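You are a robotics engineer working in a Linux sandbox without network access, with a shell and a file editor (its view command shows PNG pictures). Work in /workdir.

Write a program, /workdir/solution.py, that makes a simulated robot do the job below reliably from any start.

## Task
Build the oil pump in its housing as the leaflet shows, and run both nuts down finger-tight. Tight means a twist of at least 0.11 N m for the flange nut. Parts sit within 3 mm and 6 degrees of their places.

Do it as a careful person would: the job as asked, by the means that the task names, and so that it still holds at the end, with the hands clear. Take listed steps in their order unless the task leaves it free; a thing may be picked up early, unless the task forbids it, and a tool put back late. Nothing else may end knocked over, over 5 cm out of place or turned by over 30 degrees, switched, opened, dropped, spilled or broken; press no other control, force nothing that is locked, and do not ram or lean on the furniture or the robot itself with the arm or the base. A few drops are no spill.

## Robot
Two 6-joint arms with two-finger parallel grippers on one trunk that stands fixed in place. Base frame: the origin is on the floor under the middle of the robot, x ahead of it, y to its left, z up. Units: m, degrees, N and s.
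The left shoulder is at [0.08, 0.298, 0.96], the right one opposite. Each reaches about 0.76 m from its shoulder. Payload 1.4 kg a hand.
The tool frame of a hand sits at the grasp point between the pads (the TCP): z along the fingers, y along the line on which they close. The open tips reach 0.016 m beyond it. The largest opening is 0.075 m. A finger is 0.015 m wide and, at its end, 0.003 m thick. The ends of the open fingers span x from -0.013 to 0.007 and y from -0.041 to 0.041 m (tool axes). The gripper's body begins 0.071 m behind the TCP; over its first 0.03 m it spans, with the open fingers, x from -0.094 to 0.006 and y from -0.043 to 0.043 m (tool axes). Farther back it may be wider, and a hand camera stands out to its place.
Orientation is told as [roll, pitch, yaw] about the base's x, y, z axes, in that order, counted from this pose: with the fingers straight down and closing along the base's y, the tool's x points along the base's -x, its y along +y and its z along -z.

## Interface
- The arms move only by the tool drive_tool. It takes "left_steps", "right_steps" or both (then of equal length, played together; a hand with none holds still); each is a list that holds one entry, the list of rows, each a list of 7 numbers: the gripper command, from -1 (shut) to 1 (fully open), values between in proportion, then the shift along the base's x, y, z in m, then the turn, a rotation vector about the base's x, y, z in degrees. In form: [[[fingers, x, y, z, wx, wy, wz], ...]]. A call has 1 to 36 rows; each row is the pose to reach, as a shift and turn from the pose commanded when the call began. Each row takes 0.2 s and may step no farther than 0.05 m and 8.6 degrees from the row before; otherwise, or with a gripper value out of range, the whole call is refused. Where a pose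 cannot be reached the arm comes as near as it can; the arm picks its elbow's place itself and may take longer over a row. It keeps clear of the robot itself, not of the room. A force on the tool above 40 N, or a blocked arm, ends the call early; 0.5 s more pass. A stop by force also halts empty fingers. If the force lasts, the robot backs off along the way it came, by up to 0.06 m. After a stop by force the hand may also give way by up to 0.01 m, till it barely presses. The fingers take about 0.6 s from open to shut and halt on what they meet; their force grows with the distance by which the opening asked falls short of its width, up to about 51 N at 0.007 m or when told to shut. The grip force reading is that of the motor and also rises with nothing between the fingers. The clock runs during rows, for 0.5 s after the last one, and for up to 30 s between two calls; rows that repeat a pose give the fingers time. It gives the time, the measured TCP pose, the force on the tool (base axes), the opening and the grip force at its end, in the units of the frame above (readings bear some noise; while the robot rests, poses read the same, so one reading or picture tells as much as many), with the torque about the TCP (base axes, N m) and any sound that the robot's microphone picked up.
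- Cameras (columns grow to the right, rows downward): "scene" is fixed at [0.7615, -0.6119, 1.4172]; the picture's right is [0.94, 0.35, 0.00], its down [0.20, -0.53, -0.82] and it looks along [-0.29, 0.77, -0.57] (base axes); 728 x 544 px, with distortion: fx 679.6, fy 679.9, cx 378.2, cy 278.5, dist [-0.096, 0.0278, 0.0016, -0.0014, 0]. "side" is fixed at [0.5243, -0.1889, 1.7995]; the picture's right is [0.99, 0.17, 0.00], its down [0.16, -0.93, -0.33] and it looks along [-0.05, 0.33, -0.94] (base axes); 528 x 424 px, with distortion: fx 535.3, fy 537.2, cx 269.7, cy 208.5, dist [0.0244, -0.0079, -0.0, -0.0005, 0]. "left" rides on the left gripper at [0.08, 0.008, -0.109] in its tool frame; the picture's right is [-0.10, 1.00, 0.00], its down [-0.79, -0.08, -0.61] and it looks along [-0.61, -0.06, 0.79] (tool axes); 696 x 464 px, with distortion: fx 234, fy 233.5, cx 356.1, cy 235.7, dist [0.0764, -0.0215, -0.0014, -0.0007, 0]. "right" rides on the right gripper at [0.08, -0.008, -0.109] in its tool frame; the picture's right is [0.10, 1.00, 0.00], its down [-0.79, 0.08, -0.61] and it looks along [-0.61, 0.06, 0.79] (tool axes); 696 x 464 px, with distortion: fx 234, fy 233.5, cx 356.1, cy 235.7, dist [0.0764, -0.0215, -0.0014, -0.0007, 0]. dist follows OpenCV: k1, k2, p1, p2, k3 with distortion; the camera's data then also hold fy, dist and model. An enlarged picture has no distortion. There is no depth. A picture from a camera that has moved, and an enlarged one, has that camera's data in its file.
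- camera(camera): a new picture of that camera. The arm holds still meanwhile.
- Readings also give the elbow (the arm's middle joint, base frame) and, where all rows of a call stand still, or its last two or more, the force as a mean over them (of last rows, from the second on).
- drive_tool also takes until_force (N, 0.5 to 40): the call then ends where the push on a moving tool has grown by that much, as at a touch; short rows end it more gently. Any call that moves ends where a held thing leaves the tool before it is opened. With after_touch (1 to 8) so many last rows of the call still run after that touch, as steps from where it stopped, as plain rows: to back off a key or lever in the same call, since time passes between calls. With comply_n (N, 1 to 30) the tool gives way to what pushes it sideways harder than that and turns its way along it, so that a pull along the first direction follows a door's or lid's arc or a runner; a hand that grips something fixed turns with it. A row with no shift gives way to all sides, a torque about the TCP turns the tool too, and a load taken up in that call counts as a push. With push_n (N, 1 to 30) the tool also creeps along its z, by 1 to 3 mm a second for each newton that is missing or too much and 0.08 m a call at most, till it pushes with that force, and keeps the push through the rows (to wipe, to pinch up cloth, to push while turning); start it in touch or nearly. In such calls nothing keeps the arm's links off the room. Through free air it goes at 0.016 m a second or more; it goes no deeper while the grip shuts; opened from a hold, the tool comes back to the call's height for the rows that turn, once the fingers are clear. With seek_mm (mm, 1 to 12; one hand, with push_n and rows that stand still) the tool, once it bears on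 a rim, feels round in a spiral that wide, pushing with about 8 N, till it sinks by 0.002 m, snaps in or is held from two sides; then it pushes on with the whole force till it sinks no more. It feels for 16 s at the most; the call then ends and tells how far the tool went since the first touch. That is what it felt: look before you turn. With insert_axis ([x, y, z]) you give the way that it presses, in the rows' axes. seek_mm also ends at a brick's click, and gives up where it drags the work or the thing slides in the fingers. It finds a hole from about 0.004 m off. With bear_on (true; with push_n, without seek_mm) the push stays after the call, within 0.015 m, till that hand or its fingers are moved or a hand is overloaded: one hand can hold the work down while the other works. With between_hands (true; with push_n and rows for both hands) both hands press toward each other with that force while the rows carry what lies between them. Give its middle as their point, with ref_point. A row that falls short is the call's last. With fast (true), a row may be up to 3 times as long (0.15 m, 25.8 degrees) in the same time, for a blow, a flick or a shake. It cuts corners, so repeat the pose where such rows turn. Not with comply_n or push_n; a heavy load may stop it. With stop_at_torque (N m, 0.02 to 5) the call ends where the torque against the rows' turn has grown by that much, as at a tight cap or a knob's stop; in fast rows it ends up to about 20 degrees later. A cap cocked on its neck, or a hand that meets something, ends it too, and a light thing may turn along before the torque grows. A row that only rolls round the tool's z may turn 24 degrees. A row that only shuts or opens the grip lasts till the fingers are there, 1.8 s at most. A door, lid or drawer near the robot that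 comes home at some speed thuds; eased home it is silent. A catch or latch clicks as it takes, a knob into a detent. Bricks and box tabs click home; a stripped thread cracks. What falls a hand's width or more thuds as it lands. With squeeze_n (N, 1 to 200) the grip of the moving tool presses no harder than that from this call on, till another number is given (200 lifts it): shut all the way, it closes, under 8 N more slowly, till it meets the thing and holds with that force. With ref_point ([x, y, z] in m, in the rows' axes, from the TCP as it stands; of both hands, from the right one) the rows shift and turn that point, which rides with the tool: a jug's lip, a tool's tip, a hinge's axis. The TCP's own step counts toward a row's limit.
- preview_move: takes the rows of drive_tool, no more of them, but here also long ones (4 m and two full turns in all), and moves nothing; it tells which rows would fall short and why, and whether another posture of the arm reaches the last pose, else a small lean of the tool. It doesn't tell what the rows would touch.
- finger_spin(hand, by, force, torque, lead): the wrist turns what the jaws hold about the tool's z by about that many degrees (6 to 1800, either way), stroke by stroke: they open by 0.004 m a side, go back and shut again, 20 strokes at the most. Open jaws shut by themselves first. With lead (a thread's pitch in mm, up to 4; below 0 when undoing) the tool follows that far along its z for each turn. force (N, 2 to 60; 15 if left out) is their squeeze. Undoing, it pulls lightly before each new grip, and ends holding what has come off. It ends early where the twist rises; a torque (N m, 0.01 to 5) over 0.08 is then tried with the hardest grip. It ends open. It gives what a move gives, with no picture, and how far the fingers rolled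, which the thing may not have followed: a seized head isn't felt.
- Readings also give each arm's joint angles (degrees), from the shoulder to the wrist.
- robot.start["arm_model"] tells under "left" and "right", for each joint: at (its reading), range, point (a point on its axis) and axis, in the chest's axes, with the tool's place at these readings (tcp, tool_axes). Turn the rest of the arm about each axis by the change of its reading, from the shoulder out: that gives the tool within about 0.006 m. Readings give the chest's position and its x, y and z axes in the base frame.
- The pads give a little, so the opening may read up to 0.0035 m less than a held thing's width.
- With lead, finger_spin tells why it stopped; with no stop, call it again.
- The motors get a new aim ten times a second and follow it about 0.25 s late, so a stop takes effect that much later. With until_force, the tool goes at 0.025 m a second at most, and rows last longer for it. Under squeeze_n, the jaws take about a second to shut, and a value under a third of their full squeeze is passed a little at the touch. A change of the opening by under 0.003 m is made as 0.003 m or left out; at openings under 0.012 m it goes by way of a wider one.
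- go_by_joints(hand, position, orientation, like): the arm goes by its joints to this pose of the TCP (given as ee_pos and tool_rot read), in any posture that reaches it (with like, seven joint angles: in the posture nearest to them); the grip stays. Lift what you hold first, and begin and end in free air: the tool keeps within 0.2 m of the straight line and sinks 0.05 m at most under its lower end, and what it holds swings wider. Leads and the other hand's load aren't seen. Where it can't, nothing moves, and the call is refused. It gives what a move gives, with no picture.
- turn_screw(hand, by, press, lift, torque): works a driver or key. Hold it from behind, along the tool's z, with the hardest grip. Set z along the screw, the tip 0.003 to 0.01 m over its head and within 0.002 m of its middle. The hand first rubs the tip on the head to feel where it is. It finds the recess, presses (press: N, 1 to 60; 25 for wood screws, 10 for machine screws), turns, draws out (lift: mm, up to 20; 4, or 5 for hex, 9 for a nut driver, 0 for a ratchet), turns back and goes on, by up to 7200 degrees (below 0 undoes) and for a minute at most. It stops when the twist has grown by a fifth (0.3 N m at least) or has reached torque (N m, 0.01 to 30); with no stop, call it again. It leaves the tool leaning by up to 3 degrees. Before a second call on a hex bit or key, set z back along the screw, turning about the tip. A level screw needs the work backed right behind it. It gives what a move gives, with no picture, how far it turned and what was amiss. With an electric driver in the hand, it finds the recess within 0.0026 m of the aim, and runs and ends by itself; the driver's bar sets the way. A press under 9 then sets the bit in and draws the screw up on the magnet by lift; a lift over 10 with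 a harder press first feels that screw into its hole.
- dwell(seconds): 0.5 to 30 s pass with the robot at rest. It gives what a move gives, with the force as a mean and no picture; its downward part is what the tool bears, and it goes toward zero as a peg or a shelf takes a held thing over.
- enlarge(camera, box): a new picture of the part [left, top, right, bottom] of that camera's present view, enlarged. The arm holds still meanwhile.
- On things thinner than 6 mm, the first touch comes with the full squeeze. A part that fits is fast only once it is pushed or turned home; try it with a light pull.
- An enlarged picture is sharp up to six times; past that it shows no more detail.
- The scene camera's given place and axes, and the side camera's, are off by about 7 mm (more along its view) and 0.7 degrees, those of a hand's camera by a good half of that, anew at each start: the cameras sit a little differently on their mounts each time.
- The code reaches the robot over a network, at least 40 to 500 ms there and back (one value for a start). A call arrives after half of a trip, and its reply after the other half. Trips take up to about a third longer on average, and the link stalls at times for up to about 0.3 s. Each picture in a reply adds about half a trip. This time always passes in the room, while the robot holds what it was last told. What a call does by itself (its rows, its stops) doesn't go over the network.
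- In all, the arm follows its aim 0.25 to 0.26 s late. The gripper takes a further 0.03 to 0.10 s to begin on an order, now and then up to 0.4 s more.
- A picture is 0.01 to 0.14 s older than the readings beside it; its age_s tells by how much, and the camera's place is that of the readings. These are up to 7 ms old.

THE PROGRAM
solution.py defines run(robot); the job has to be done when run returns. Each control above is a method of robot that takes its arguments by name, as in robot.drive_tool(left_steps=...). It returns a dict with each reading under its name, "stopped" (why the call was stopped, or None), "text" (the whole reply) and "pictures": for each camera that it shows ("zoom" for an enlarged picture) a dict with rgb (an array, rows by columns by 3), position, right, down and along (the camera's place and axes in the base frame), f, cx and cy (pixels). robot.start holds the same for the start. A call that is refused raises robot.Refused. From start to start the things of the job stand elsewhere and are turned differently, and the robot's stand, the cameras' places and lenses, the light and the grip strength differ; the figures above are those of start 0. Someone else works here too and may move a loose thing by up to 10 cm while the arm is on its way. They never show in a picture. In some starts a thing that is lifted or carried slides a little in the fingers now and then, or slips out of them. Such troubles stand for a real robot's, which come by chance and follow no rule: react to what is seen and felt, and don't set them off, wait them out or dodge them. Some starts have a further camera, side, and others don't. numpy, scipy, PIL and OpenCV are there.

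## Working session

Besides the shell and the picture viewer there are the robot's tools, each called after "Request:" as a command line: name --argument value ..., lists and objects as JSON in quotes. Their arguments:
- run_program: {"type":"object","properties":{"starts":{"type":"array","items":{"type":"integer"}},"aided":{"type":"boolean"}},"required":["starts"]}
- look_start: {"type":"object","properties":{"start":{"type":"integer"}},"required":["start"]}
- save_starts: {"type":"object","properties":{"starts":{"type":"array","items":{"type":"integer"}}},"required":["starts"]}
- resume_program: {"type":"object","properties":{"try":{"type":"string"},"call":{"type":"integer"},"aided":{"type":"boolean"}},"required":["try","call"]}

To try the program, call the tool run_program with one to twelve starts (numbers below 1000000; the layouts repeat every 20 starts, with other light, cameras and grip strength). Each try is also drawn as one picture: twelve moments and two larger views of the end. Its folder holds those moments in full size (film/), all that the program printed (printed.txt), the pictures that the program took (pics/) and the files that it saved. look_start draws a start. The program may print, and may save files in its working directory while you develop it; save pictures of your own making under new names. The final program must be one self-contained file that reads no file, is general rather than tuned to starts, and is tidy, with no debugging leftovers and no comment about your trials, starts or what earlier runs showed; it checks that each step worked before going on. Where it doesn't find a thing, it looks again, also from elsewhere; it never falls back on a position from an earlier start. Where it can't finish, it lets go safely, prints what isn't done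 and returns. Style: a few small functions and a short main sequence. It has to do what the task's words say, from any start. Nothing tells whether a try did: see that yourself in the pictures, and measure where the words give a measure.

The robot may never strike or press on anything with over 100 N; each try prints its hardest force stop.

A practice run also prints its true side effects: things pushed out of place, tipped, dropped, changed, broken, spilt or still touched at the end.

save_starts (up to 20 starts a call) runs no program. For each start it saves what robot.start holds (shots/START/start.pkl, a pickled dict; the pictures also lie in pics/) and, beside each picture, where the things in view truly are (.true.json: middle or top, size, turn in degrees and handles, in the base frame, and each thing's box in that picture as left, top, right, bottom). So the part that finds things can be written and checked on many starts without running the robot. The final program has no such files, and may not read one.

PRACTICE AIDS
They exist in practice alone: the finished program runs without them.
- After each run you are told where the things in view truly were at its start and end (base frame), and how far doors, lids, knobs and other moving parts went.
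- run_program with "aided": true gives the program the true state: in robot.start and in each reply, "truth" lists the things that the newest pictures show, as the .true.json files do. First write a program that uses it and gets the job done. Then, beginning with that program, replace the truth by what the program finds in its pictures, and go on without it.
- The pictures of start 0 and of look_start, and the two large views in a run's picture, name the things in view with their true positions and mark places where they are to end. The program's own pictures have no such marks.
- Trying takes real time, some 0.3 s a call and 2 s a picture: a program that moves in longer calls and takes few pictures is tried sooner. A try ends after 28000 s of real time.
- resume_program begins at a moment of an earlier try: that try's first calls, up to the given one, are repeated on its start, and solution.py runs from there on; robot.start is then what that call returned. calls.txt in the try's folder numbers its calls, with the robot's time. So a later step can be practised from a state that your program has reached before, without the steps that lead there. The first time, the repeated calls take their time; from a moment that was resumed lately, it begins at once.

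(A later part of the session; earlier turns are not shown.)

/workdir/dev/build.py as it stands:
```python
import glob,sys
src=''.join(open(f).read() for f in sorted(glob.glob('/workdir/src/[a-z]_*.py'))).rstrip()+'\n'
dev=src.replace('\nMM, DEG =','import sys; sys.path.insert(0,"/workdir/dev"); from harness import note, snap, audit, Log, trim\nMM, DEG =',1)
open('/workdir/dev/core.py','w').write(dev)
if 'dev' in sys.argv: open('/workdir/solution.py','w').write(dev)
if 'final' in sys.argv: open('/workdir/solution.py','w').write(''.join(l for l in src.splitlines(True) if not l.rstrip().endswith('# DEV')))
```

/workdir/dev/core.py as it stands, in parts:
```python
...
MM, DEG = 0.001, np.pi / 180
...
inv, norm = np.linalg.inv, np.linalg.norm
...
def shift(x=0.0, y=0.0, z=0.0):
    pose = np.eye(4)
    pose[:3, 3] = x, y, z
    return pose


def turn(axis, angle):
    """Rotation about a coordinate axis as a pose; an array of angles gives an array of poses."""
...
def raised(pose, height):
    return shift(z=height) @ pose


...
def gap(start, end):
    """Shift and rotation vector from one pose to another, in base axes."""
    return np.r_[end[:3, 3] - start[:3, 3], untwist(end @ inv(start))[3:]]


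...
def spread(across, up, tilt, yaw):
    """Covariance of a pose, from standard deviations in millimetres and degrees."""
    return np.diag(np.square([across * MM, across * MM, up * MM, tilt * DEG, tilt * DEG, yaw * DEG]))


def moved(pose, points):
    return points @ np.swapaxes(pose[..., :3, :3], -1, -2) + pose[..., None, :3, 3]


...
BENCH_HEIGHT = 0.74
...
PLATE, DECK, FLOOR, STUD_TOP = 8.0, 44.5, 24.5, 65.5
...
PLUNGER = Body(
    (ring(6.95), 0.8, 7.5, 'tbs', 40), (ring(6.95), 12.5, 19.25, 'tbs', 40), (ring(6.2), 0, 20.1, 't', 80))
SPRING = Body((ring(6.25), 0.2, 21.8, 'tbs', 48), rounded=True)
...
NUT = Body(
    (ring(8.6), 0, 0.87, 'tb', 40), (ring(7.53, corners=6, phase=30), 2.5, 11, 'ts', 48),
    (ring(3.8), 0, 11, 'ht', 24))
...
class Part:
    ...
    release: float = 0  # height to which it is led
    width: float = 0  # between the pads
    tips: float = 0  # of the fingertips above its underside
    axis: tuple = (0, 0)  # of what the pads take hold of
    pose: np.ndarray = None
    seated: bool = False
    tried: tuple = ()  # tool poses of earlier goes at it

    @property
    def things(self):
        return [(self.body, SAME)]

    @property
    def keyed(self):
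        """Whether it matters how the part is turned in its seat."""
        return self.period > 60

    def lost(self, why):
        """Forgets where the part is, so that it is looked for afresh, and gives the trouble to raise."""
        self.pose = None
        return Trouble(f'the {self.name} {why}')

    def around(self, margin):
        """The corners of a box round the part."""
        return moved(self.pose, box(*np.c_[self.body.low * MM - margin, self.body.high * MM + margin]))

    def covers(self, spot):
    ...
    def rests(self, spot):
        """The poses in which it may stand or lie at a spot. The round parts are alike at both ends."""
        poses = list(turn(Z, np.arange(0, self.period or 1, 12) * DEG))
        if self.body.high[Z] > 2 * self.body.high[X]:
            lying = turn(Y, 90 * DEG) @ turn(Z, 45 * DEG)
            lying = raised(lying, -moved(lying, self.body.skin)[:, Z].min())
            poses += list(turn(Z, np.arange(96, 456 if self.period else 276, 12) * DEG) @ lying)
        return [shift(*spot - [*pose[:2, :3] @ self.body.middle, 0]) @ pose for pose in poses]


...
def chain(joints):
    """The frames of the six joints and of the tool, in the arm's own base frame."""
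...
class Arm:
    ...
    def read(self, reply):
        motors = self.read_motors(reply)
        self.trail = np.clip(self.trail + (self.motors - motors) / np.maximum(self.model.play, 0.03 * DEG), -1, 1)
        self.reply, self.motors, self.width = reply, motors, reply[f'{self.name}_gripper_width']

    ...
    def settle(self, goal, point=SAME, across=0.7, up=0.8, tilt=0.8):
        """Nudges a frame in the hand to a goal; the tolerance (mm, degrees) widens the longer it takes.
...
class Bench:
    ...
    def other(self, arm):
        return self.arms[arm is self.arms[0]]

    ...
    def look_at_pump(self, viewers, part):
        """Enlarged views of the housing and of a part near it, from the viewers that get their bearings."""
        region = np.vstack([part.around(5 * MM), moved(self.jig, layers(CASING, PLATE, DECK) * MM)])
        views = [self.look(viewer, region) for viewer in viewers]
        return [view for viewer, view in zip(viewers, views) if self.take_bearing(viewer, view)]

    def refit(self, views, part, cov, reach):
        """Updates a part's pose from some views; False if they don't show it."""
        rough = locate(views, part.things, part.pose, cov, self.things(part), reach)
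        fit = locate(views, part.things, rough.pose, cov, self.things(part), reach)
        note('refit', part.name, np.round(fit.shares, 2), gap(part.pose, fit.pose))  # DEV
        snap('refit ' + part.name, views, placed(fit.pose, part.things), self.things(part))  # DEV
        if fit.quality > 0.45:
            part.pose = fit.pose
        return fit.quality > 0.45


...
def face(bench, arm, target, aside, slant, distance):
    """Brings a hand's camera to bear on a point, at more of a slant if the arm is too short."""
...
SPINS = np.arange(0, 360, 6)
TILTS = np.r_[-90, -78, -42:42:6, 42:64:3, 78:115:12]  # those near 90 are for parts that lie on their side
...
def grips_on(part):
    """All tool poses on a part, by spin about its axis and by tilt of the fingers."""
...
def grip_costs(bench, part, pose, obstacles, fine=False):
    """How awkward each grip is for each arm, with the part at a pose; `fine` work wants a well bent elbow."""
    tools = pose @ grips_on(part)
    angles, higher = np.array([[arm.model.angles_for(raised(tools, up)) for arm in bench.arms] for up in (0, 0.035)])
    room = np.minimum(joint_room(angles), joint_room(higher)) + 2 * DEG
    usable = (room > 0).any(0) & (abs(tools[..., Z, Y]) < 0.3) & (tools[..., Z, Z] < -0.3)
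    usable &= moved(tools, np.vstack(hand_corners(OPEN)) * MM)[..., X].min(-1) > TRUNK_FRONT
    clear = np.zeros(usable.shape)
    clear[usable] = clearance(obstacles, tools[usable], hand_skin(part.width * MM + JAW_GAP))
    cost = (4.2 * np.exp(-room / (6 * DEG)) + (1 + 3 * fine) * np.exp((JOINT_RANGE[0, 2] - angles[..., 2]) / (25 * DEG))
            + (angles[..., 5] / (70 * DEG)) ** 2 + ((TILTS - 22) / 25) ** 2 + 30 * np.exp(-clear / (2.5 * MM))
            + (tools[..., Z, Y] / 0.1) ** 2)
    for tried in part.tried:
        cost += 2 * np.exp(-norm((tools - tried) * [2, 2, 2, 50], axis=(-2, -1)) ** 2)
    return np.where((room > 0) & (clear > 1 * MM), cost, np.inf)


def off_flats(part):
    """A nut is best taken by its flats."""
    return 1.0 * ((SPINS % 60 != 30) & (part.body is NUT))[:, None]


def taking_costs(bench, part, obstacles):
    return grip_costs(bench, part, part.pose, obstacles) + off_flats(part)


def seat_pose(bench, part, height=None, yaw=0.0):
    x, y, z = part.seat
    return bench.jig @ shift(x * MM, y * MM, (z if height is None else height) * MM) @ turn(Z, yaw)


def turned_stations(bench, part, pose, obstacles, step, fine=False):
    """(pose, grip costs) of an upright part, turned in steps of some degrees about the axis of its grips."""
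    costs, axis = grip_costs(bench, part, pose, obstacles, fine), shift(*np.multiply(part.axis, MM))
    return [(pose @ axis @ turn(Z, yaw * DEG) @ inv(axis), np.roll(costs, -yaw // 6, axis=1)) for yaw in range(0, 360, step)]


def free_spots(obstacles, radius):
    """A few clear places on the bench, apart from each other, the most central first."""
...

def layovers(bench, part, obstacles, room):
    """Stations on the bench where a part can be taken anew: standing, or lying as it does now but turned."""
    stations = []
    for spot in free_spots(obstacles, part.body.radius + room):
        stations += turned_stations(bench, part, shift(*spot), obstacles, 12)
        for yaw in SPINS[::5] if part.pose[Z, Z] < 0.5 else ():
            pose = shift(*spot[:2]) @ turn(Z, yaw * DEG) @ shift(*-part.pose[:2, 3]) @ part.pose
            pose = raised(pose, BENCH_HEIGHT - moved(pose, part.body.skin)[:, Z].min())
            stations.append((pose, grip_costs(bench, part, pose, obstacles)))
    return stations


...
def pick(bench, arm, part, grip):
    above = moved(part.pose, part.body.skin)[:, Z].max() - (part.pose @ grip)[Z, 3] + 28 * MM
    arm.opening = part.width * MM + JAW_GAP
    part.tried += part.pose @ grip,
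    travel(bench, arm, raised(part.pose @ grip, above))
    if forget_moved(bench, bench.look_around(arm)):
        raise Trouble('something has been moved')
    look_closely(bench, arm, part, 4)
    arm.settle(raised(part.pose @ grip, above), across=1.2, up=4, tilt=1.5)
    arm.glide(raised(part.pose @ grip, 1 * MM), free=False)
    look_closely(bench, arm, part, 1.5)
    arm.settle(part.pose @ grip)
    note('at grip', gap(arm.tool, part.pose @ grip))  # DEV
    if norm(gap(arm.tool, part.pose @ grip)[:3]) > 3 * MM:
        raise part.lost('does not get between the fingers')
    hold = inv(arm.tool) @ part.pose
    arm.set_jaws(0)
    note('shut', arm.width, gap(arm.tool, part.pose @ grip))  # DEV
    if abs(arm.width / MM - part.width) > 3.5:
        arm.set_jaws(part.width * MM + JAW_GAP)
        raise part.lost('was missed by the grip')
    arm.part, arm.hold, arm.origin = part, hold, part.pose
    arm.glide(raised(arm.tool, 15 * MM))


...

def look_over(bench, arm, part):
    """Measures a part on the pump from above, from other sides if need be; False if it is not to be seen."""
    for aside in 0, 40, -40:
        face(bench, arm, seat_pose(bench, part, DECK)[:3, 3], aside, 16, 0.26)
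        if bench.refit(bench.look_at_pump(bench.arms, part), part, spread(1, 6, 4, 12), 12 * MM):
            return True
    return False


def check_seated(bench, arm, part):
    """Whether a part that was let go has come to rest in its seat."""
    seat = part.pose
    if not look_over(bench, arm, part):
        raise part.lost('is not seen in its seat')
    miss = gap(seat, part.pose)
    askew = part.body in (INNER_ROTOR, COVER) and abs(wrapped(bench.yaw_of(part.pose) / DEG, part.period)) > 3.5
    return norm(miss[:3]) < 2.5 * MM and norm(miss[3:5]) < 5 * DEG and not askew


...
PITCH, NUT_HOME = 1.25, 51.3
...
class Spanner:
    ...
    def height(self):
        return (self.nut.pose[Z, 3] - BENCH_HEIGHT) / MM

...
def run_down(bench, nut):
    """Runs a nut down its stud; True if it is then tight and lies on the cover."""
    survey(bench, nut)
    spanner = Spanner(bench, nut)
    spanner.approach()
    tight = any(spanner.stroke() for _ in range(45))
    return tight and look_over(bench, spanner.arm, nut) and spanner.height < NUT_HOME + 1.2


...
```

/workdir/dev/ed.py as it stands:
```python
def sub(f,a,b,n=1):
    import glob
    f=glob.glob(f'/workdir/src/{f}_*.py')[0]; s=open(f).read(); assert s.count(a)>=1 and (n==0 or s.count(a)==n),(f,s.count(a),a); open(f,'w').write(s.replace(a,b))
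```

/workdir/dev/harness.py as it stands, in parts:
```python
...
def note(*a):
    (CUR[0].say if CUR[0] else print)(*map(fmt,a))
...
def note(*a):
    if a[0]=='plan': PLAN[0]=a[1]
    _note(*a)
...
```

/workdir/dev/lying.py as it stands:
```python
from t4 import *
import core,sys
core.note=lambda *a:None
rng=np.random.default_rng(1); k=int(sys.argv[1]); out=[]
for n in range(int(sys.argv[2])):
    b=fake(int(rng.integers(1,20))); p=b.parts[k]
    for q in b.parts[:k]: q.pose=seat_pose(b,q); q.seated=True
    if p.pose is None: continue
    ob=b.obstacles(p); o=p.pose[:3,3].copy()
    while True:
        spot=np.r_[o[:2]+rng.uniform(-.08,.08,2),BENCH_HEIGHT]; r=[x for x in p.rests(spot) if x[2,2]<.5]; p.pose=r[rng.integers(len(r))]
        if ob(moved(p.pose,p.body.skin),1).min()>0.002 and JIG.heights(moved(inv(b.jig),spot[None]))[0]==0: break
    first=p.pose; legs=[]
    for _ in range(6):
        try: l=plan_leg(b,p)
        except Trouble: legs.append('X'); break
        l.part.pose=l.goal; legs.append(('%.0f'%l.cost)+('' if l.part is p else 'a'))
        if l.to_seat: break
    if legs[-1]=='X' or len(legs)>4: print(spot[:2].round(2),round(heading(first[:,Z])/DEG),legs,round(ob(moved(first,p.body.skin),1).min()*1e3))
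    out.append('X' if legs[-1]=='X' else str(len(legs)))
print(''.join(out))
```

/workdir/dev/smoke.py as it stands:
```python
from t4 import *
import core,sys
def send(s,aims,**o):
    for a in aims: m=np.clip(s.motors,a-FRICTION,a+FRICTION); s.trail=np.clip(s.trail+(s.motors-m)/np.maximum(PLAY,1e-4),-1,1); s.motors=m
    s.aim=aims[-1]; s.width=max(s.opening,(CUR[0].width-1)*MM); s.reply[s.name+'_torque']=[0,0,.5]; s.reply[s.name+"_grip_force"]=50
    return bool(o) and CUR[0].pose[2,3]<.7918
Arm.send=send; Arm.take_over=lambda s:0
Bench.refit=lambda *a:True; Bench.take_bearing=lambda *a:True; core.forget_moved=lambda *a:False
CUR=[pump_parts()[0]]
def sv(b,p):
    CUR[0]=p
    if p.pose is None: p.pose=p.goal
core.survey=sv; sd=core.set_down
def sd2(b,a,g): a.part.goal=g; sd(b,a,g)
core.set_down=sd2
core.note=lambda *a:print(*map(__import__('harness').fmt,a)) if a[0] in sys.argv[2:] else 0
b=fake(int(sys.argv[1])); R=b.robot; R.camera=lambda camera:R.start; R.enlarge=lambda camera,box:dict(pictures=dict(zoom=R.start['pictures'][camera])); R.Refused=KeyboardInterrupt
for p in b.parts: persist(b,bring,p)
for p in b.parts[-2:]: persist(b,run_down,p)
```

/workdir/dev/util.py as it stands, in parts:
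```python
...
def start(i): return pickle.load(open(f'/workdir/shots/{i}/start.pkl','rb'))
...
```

```bash
cd /workdir/dev; cat > /tmp/e.py <<'E'
from ed import sub
sub('b','''    def lost(self, why):''','''    @property
    def lies(self):
        return self.pose[Z, Z] < 0.5

    @property
    def equivalents(self):
        """Its pose and, as the round parts are alike at both ends, that of a lying one end for end."""
        flip = shift(z=2 * self.body.middle[Z]) @ turn(X, np.pi)
        return [self.pose, self.pose @ flip] if self.lies and not self.period else [self.pose]

    def lost(self, why):''')
sub('b',''' The round parts are alike at both ends."""''','"""')
sub('b','np.arange(96, 456 if self.period else 276, 12)','np.arange(0, 360 if self.period else 180, 12)')
sub('h','''def taking_costs(bench, part, obstacles):
    return grip_costs(bench, part, part.pose, obstacles) + off_flats(part)


''','')
s=open('/workdir/src/h_plan.py').read()
a=s.index("def layovers(")
s=s[:a]+'''def layovers(bench, part, start, obstacles, room):
    """Stations on the bench where a part can be taken anew: standing, or lying as it does now but turned."""
    stations = []
    for spot in free_spots(obstacles, part.body.radius + room):
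        stations += turned_stations(bench, part, shift(*spot), obstacles, 12)
        for yaw in SPINS[::5] if part.lies else ():
            pose = shift(*spot[:2]) @ turn(Z, yaw * DEG) @ shift(*-start[:2, 3]) @ start
            pose = raised(pose, BENCH_HEIGHT - moved(pose, part.body.skin)[:, Z].min())
            stations.append((pose, grip_costs(bench, part, pose, obstacles)))
    return stations


@dataclass
class Leg:
    """One carry of a part."""
    part: Part
    arm: Arm
    grip: np.ndarray
    start: np.ndarray
    goal: np.ndarray
    to_seat: bool
    cost: float


def easiest_leg(bench, part, start, obstacles, seats, stops):
    take, stations = grip_costs(bench, part, start, obstacles) + off_flats(part), seats + stops
    totals = np.array([take + costs for _, costs in stations])
    goal, arm, spin, tilt = np.unravel_index(totals.argmin(), totals.shape)
    note('plan', part.name, totals.min(), bench.arms[arm].name, SPINS[spin], TILTS[tilt], goal < len(seats), stations[goal][0][:3, 3])  # DEV
    grip = grips_on(part)[spin, tilt]
    return Leg(part, bench.arms[arm], grip, start, stations[goal][0], goal < len(seats), totals.min())


def leg_to_seat(bench, part, start):
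    """The first leg of the easiest way to the seat."""
    obstacles = bench.obstacles(part)
    seats = turned_stations(bench, part, seat_pose(bench, part, part.release + 6), obstacles,
                            part.period if part.keyed else 6, fine=True)
    leg = easiest_leg(bench, part, start, obstacles, seats, [])
    if leg.cost < 8:
        return leg
    places, stops = layovers(bench, part, start, obstacles, 0.03), []
    for _ in range(2):
        onward = np.min([costs for _, costs in seats + stops], axis=0) + off_flats(part)
        stops = [(pose, costs + (costs + onward).min() + 2) for pose, costs in places]
    return easiest_leg(bench, part, start, obstacles, seats, stops)


def leg_aside(bench, part):
    obstacles = bench.obstacles(part)
    return easiest_leg(bench, part, part.pose, obstacles, [], layovers(bench, part, part.pose, obstacles, 0.06))


def plan_leg(bench, part):
    """The next carry toward seating a part; if other parts hem it in, one of them is set aside first."""
    onward = min((leg_to_seat(bench, part, start) for start in part.equivalents), key=lambda leg: leg.cost)
    crowd = [other for other in bench.parts if other is not part and not other.seated and other.pose is not None
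             and norm(moved(part.pose, part.body.skin) - other.pose[:3, 3], axis=1).min() < other.body.radius + 0.04]
    for leg in itertools.chain([onward], (leg_aside(bench, other) for other in crowd)):
        if leg.cost < np.inf:
            leg.part.pose = leg.start
            return leg
    raise part.lost('cannot be gripped where it is')


'''
open('/workdir/src/h_plan.py','w').write(s)
sub('i','''    arm.settle(part.pose @ grip)
''','''    arm.settle(raised(part.pose @ grip, -1.3 * MM * part.lies))  # well below its widest, or it rolls away
''')
sub('i','''    if norm(gap(arm.tool, part.pose @ grip)[:3]) > 3 * MM:''','''    if norm(gap(arm.tool, part.pose @ grip)[:3]) > 3.5 * MM:''')
sub('i','''def look_over(bench, arm, part):
    """Measures a part on the pump from above, from other sides if need be; False if it is not to be seen."""
    for aside in 0, 40, -40:
        face(bench, arm, seat_pose(bench, part, DECK)[:3, 3], aside, 16, 0.26)
''','''def look_over(bench, arm, part):
    """Measures a part on the pump, from other sides if need be; False if it is not to be seen.

    Parts in their bores show only from above, while a nut's height shows best at a slant.
    """
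    for aside in 0, 40, -40:
        face(bench, arm, seat_pose(bench, part, DECK)[:3, 3], aside, 46 if part.body is NUT else 16, 0.26)
''')
sub('j','''    return tight and look_over(bench, spanner.arm, nut) and spanner.height < NUT_HOME + 1.2''','''    seen = tight and look_over(bench, spanner.arm, nut)
    note('final height', spanner.height)  # DEV
    return seen and spanner.height < NUT_HOME + 1.2''')
E
PYTHONPATH=.:$PYTHONPATH python /tmp/e.py; python build.py dev; cp core.py core25.py; python -c "
from core import *
print(PLUNGER.middle, SPRING.middle)"; (python lying.py 2 8 & python smoke.py 12 plan TROUBLE | cut -c1-110 | head -12; wait); cd ../runs; for r in 019* 024*; do awk -v r=$r '/ stroke /{h=$4; f=1; next} /tighten [0-9]/{t=1} /refit .* nut/{if(f)l=$0} /DONE tighten/{sub(/.*nut/,"",l); print r,h,l}' $r/log.txt; done | cut -c1-72 | head -40
```

```text
[-0.   -0.    0.01] [-0.   -0.    0.01]
plan outer rotor 1.6789 left 12 24 True [0.52 0.07 0.78]
plan inner rotor 1.0531 left 252 24 True [0.52 0.07 0.76]
plan plunger 1.7285 left 36 30 True [0.54 0.11 0.78]
plan spring 2.0781 left 84 30 True [0.54 0.11 0.78]
plan cover 2.7977 left 84 42 True [0.52 0.07 0.79]
plan first nut 2.8278 left 30 30 True [0.54 0.02 0.8 ]
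plan second nut 2.0228 left 270 24 True [0.5  0.12 0.8 ]
11111111
019_start100 51.9405  [0.91] [-0.4   0.03  0.3  -0.26 -0.04  1.28]
019_start100 51.2719  [0.94] [-0.3   0.13  0.9  -0.08 -0.33  0.82]
019_start111 51.6876  [0.88 0.93] [ 0.24  0.28 -0.14 -0.01 -0.4   2.76]
019_start111 51.7718  [0.9  0.95] [ 0.01  0.14 -0.12 -0.25 -0.05  1.62]
019_start112 51.6158  [0.92 0.92] [ 0.24 -0.54  0.   -0.7  -0.44  4.36]
019_start112 51.5555  [0.96] [-0.25  0.07  0.52 -0.52 -0.25  0.31]
019_start115 51.5081  [0.91 0.95] [-0.05  0.03  0.08 -0.09 -0.53  1.34]
019_start115 51.4959  [0.95 0.92] [ 0.03  0.01  0.02  0.08 -0.07  2.02]
019_start119 51.5264  [0.95 0.93] [-0.01 -0.02  0.02  0.1  -0.22  0.87]
019_start119 51.4435  [0.94] [-0.35  0.17  0.72 -0.19 -0.35  1.  ]
019_start32 50.9652  [0.87 0.96] [-0.68  0.46  0.71 -0.41 -0.79 -0.16]
019_start32 51.0001  [0.89] [-0.33 -0.73  0.92 -0.63 -0.5   0.78]
024_start400 51.6241  [0.91] [-0.55  0.05  0.78 -0.12  0.04  2.41]
024_start405 51.3422  [0.95 0.97] [ 0.04 -0.3   0.27 -0.09 -0.52  1.51]
024_start405 51.5181  [0.96 0.94] [ 0.02  0.01  0.03  0.15 -0.12  1.99]
024_start407 51.8861  [0.9  0.93] [-0.12  0.51 -0.17  0.06 -0.46  1.4 ]
024_start407 51.4229  [0.94 0.91] [ 0.14  0.2  -0.08 -0.17  0.14  0.89]
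024_start408 51.5352  [0.97 0.94] [-0.13 -0.01  0.13 -0.25 -0.59  1.11]
024_start408 51.5694  [0.95 0.94] [ 0.14 -0.1  -0.08 -0.15 -0.13  1.84]
024_start410 51.2856  [0.94] [-0.11 -0.3   0.68 -0.04 -0.57  1.55]
024_start410 51.5212  [0.96 0.93] [-0.04 -0.12 -0.01 -0.1  -0.12  0.62]
024_start411 51.6607  [0.83 0.92] [ 0.05  0.29 -0.09 -0.12 -0.3   1.84]
024_start411 51.5686  [0.9  0.96] [ 0.1   0.12 -0.22 -0.33 -0.04  1.34]
024_start412 51.5632  [0.86 0.95] [ 0.31  0.21 -0.03 -0.05 -0.18  0.58]
024_start412 51.3839  [0.93] [-0.35  0.18  0.76 -0.56 -0.24  0.76]
024_start414 51.2964  [0.91 0.92] [ 0.26 -0.29  0.27  0.05 -0.46  1.68]
024_start414 51.5547  [0.89 0.9 ] [ 0.23  0.16 -0.09 -0.09  0.21 -0.12]
024_start418 50.7765  [0.76 0.92] [ 0.72 -0.57  0.15  0.42 -0.14  0.  ]
024_start418 51.1242  [0.94 0.93] [ 0.01  0.06  0.09 -0.51  0.21  1.63]
024_start419 51.5193  [0.94 0.92] [-0.44  0.32  0.17 -0.11 -0.37  0.96]
024_start419 51.402  [0.96] [-0.22  0.02  0.58 -0.12 -0.3   1.62]
024_start432 51.6052  [0.88 0.91] [ 0.2   0.08 -0.02  0.02 -0.53  1.23]
024_start432 51.4996  [0.95] [-0.23  0.09  0.47 -0.33 -0.35  0.6 ]
024_start452 51.546  [0.85 0.97] [ 0.19  0.07  0.02 -0.07 -0.33  1.56]
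024_start452 51.4851  [0.94] [-0.25  0.07  0.49 -0.83 -0.31  0.96]
```

```bash
cd /workdir/dev; echo '{"noside":0.3,"drops":{"plunger":2,"spring":2},"p":1}' > mode.json
```

```text
(no output)
```

Request:
run_program --starts '[400,327,419,408,500]'

```text
start 400: the program ran to its end; ended at 1726 s after 877 calls; force stops 0; side effects: none; picture: runs/025_start400/film.png
truly, at the start (base frame, m): outer rotor middle [0.551, 0.341, 0.75], turned 132.0 degrees; inner rotor middle [0.457, 0.005, 0.774], turned -114.0 degrees; relief plunger middle [0.368, 0.198, 0.75], turned 29.0 degrees; relief spring middle [0.385, 0.444, 0.751], turned -139.0 degrees; pump cover middle [0.679, 0.012, 0.752], turned 45.0 degrees; flange nut middle [0.62, 0.153, 0.745], turned -19.0 degrees; flange nut middle [0.529, 0.1, 0.745], turned -14.0 degrees
truly, at the end (base frame, m): inner rotor middle [0.533, 0.203, 0.79], turned -45.0 degrees; pump cover middle [0.53, 0.205, 0.796], turned -45.0 degrees; flange nut middle [0.485, 0.226, 0.796], turned -1.0 degrees; flange nut middle [0.576, 0.184, 0.796], turned -61.0 degrees
Setback: stopped in row 11 (left hand): the held thing left the tool; the commanded pose is now the measured one
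Setback: practice drop: plunger
Setback: practice drop: plunger
Setback: practice drop: spring
Setback: practice drop: spring
The pump is built and both nuts are tight.

start 327: the program ran to its end; ended at 1711 s after 823 calls; force stops 0; side effects: none; picture: runs/025_start327/film.png
truly, at the start (base frame, m): outer rotor middle [0.465, 0.148, 0.75], turned 137.0 degrees; inner rotor middle [0.411, 0.329, 0.774], turned -112.0 degrees; relief plunger middle [0.406, 0.262, 0.75], turned 122.0 degrees; relief spring middle [0.566, 0.286, 0.751], turned 137.0 degrees; pump cover middle [0.471, -0.137, 0.752], turned -109.0 degrees; flange nut middle [0.623, -0.198, 0.745], turned -93.0 degrees; flange nut middle [0.578, -0.193, 0.745], turned 106.0 degrees; panel cover middle [0.49, -0.42, 0.768], turned -90.0 degrees; pump relay middle [0.63, -0.446, 0.764], turned -90.0 degrees; horn relay middle [0.63, -0.498, 0.764], turned -90.0 degrees; fan relay middle [0.63, -0.394, 0.764], turned -90.0 degrees; fan relay middle [0.63, -0.342, 0.764], turned -90.0 degrees
truly, at the end (base frame, m): inner rotor middle [0.52, 0.017, 0.79], turned 178.0 degrees; pump cover middle [0.52, 0.02, 0.796], turned -91.0 degrees; flange nut middle [0.503, 0.067, 0.796], turned -62.0 degrees; flange nut middle [0.537, -0.027, 0.796], turned 112.0 degrees; panel cover middle [0.49, -0.42, 0.768], turned -90.0 degrees; horn relay middle [0.63, -0.498, 0.764], turned -90.0 degrees; pump relay middle [0.63, -0.446, 0.764], turned -90.0 degrees; fan relay middle [0.63, -0.394, 0.764], turned -90.0 degrees; fan relay middle [0.63, -0.342, 0.764], turned -90.0 degrees
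Setback: practice drop: plunger
Setback: practice drop: plunger
Setback: practice drop: spring
Setback: practice drop: spring
Setback: stopped in row 10 (right hand): the held thing left the tool; the commanded pose is now the measured one
The pump is built and both nuts are tight.

start 419: the program ran to its end; ended at 633 s after 289 calls; force stops 0; side effects: none; picture: runs/025_start419/film.png
truly, at the start (base frame, m): outer rotor middle [0.517, -0.06, 0.75], turned -69.0 degrees; inner rotor middle [0.44, 0.229, 0.774], turned -163.0 degrees; relief plunger middle [0.639, 0.235, 0.75], turned -161.0 degrees; relief spring middle [0.506, 0.259, 0.751], turned 17.0 degrees; pump cover middle [0.418, -0.171, 0.752], turned 0.0 degrees; flange nut middle [0.437, 0.076, 0.745], turned 40.0 degrees; flange nut middle [0.465, 0.169, 0.745], turned -9.0 degrees; panel cover middle [0.49, -0.37, 0.768], turned -90.0 degrees; horn relay middle [0.63, -0.448, 0.764], turned -90.0 degrees; pump relay middle [0.63, -0.396, 0.764], turned -90.0 degrees; fan relay middle [0.63, -0.344, 0.764], turned -90.0 degrees; fan relay middle [0.63, -0.292, 0.764], turned -90.0 degrees
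truly, at the end (base frame, m): outer rotor middle [0.52, 0.07, 0.774], turned -19.0 degrees; inner rotor middle [0.52, 0.066, 0.79], turned 180.0 degrees; relief plunger middle [0.695, 0.146, 0.747], turned 164.0 degrees; relief spring middle [0.506, 0.259, 0.751], turned 17.0 degrees; pump cover middle [0.418, -0.171, 0.752], turned 0.0 degrees; flange nut middle [0.437, 0.076, 0.745], turned 40.0 degrees; flange nut middle [0.465, 0.169, 0.745], turned -9.0 degrees; panel cover middle [0.49, -0.37, 0.768], turned -90.0 degrees; horn relay middle [0.63, -0.448, 0.764], turned -90.0 degrees; pump relay middle [0.63, -0.396, 0.764], turned -90.0 degrees; fan relay middle [0.63, -0.344, 0.764], turned -90.0 degrees
Setback: practice drop: plunger
Setback: the plunger does not get between the fingers
Setback: the plunger was missed by the grip
Setback: the plunger cannot be gripped where it is
Setback: the plunger cannot be gripped where it is
Setback: the plunger cannot be gripped where it is
Setback: the plunger cannot be gripped where it is
Setback: the plunger cannot be gripped where it is
Setback: the plunger cannot be gripped where it is
Setback: the plunger cannot be gripped where it is
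Not done: fit the plunger, fit the spring, fit the cover, fit the first nut, fit the second nut, tighten the first nut, tighten the second nut.

start 408: the program ran to its end; ended at 1875 s after 865 calls; force stops 0; side effects: none; picture: runs/025_start408/film.png
truly, at the start (base frame, m): outer rotor middle [0.358, 0.14, 0.75], turned -106.0 degrees; inner rotor middle [0.669, -0.093, 0.774], turned -99.0 degrees; relief plunger middle [0.502, 0.146, 0.75], turned 104.0 degrees; relief spring middle [0.602, 0.022, 0.751], turned -113.0 degrees; pump cover middle [0.348, 0.024, 0.752], turned -50.0 degrees; flange nut middle [0.642, -0.157, 0.745], turned 82.0 degrees; flange nut middle [0.453, -0.034, 0.745], turned -123.0 degrees; panel cover middle [0.49, -0.47, 0.768], turned -90.0 degrees; fan relay middle [0.63, -0.444, 0.764], turned -90.0 degrees; fan relay middle [0.63, -0.392, 0.764], turned -90.0 degrees; pump relay middle [0.63, -0.496, 0.764], turned -90.0 degrees; horn relay middle [0.63, -0.548, 0.764], turned -90.0 degrees
truly, at the end (base frame, m): outer rotor middle [0.52, -0.031, 0.774], turned -162.0 degrees; inner rotor middle [0.52, -0.034, 0.79], turned -93.0 degrees; relief plunger middle [0.54, 0.009, 0.76], turned -71.0 degrees; relief spring middle [0.539, 0.01, 0.781], turned -30.0 degrees; pump cover middle [0.519, -0.031, 0.796], turned -90.0 degrees; flange nut middle [0.537, -0.077, 0.796], turned 101.0 degrees; flange nut middle [0.503, 0.017, 0.796], turned 162.0 degrees; panel cover middle [0.49, -0.47, 0.768], turned -90.0 degrees; pump relay middle [0.63, -0.496, 0.764], turned -90.0 degrees; horn relay middle [0.63, -0.548, 0.764], turned -90.0 degrees; fan relay middle [0.63, -0.444, 0.764],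 turned -90.0 degrees; fan relay middle [0.63, -0.392, 0.764], turned -90.0 degrees
(practice: side camera hidden)
Setback: something has been moved
Setback: practice drop: plunger
Setback: practice drop: plunger
Setback: practice drop: spring
Setback: practice drop: spring
The pump is built and both nuts are tight.

start 500: the program ran to its end; ended at 1819 s after 1006 calls; force stops 0; side effects: none; picture: runs/025_start500/film.png
truly, at the start (base frame, m): outer rotor middle [0.551, 0.341, 0.75], turned 132.0 degrees; inner rotor middle [0.457, 0.005, 0.774], turned -114.0 degrees; relief plunger middle [0.368, 0.198, 0.75], turned 29.0 degrees; relief spring middle [0.385, 0.444, 0.751], turned -139.0 degrees; pump cover middle [0.679, 0.012, 0.752], turned 45.0 degrees; flange nut middle [0.62, 0.153, 0.745], turned -19.0 degrees; flange nut middle [0.529, 0.1, 0.745], turned -14.0 degrees
truly, at the end (base frame, m): inner rotor middle [0.533, 0.202, 0.79], turned -45.0 degrees; pump cover middle [0.53, 0.204, 0.796], turned -45.0 degrees; flange nut middle [0.485, 0.226, 0.796], turned -1.0 degrees; flange nut middle [0.576, 0.184, 0.796], turned -73.0 degrees
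Setback: practice drop: plunger
Setback: practice drop: plunger
Setback: practice drop: spring
Setback: practice drop: spring
Not done: tighten the second nut.
```

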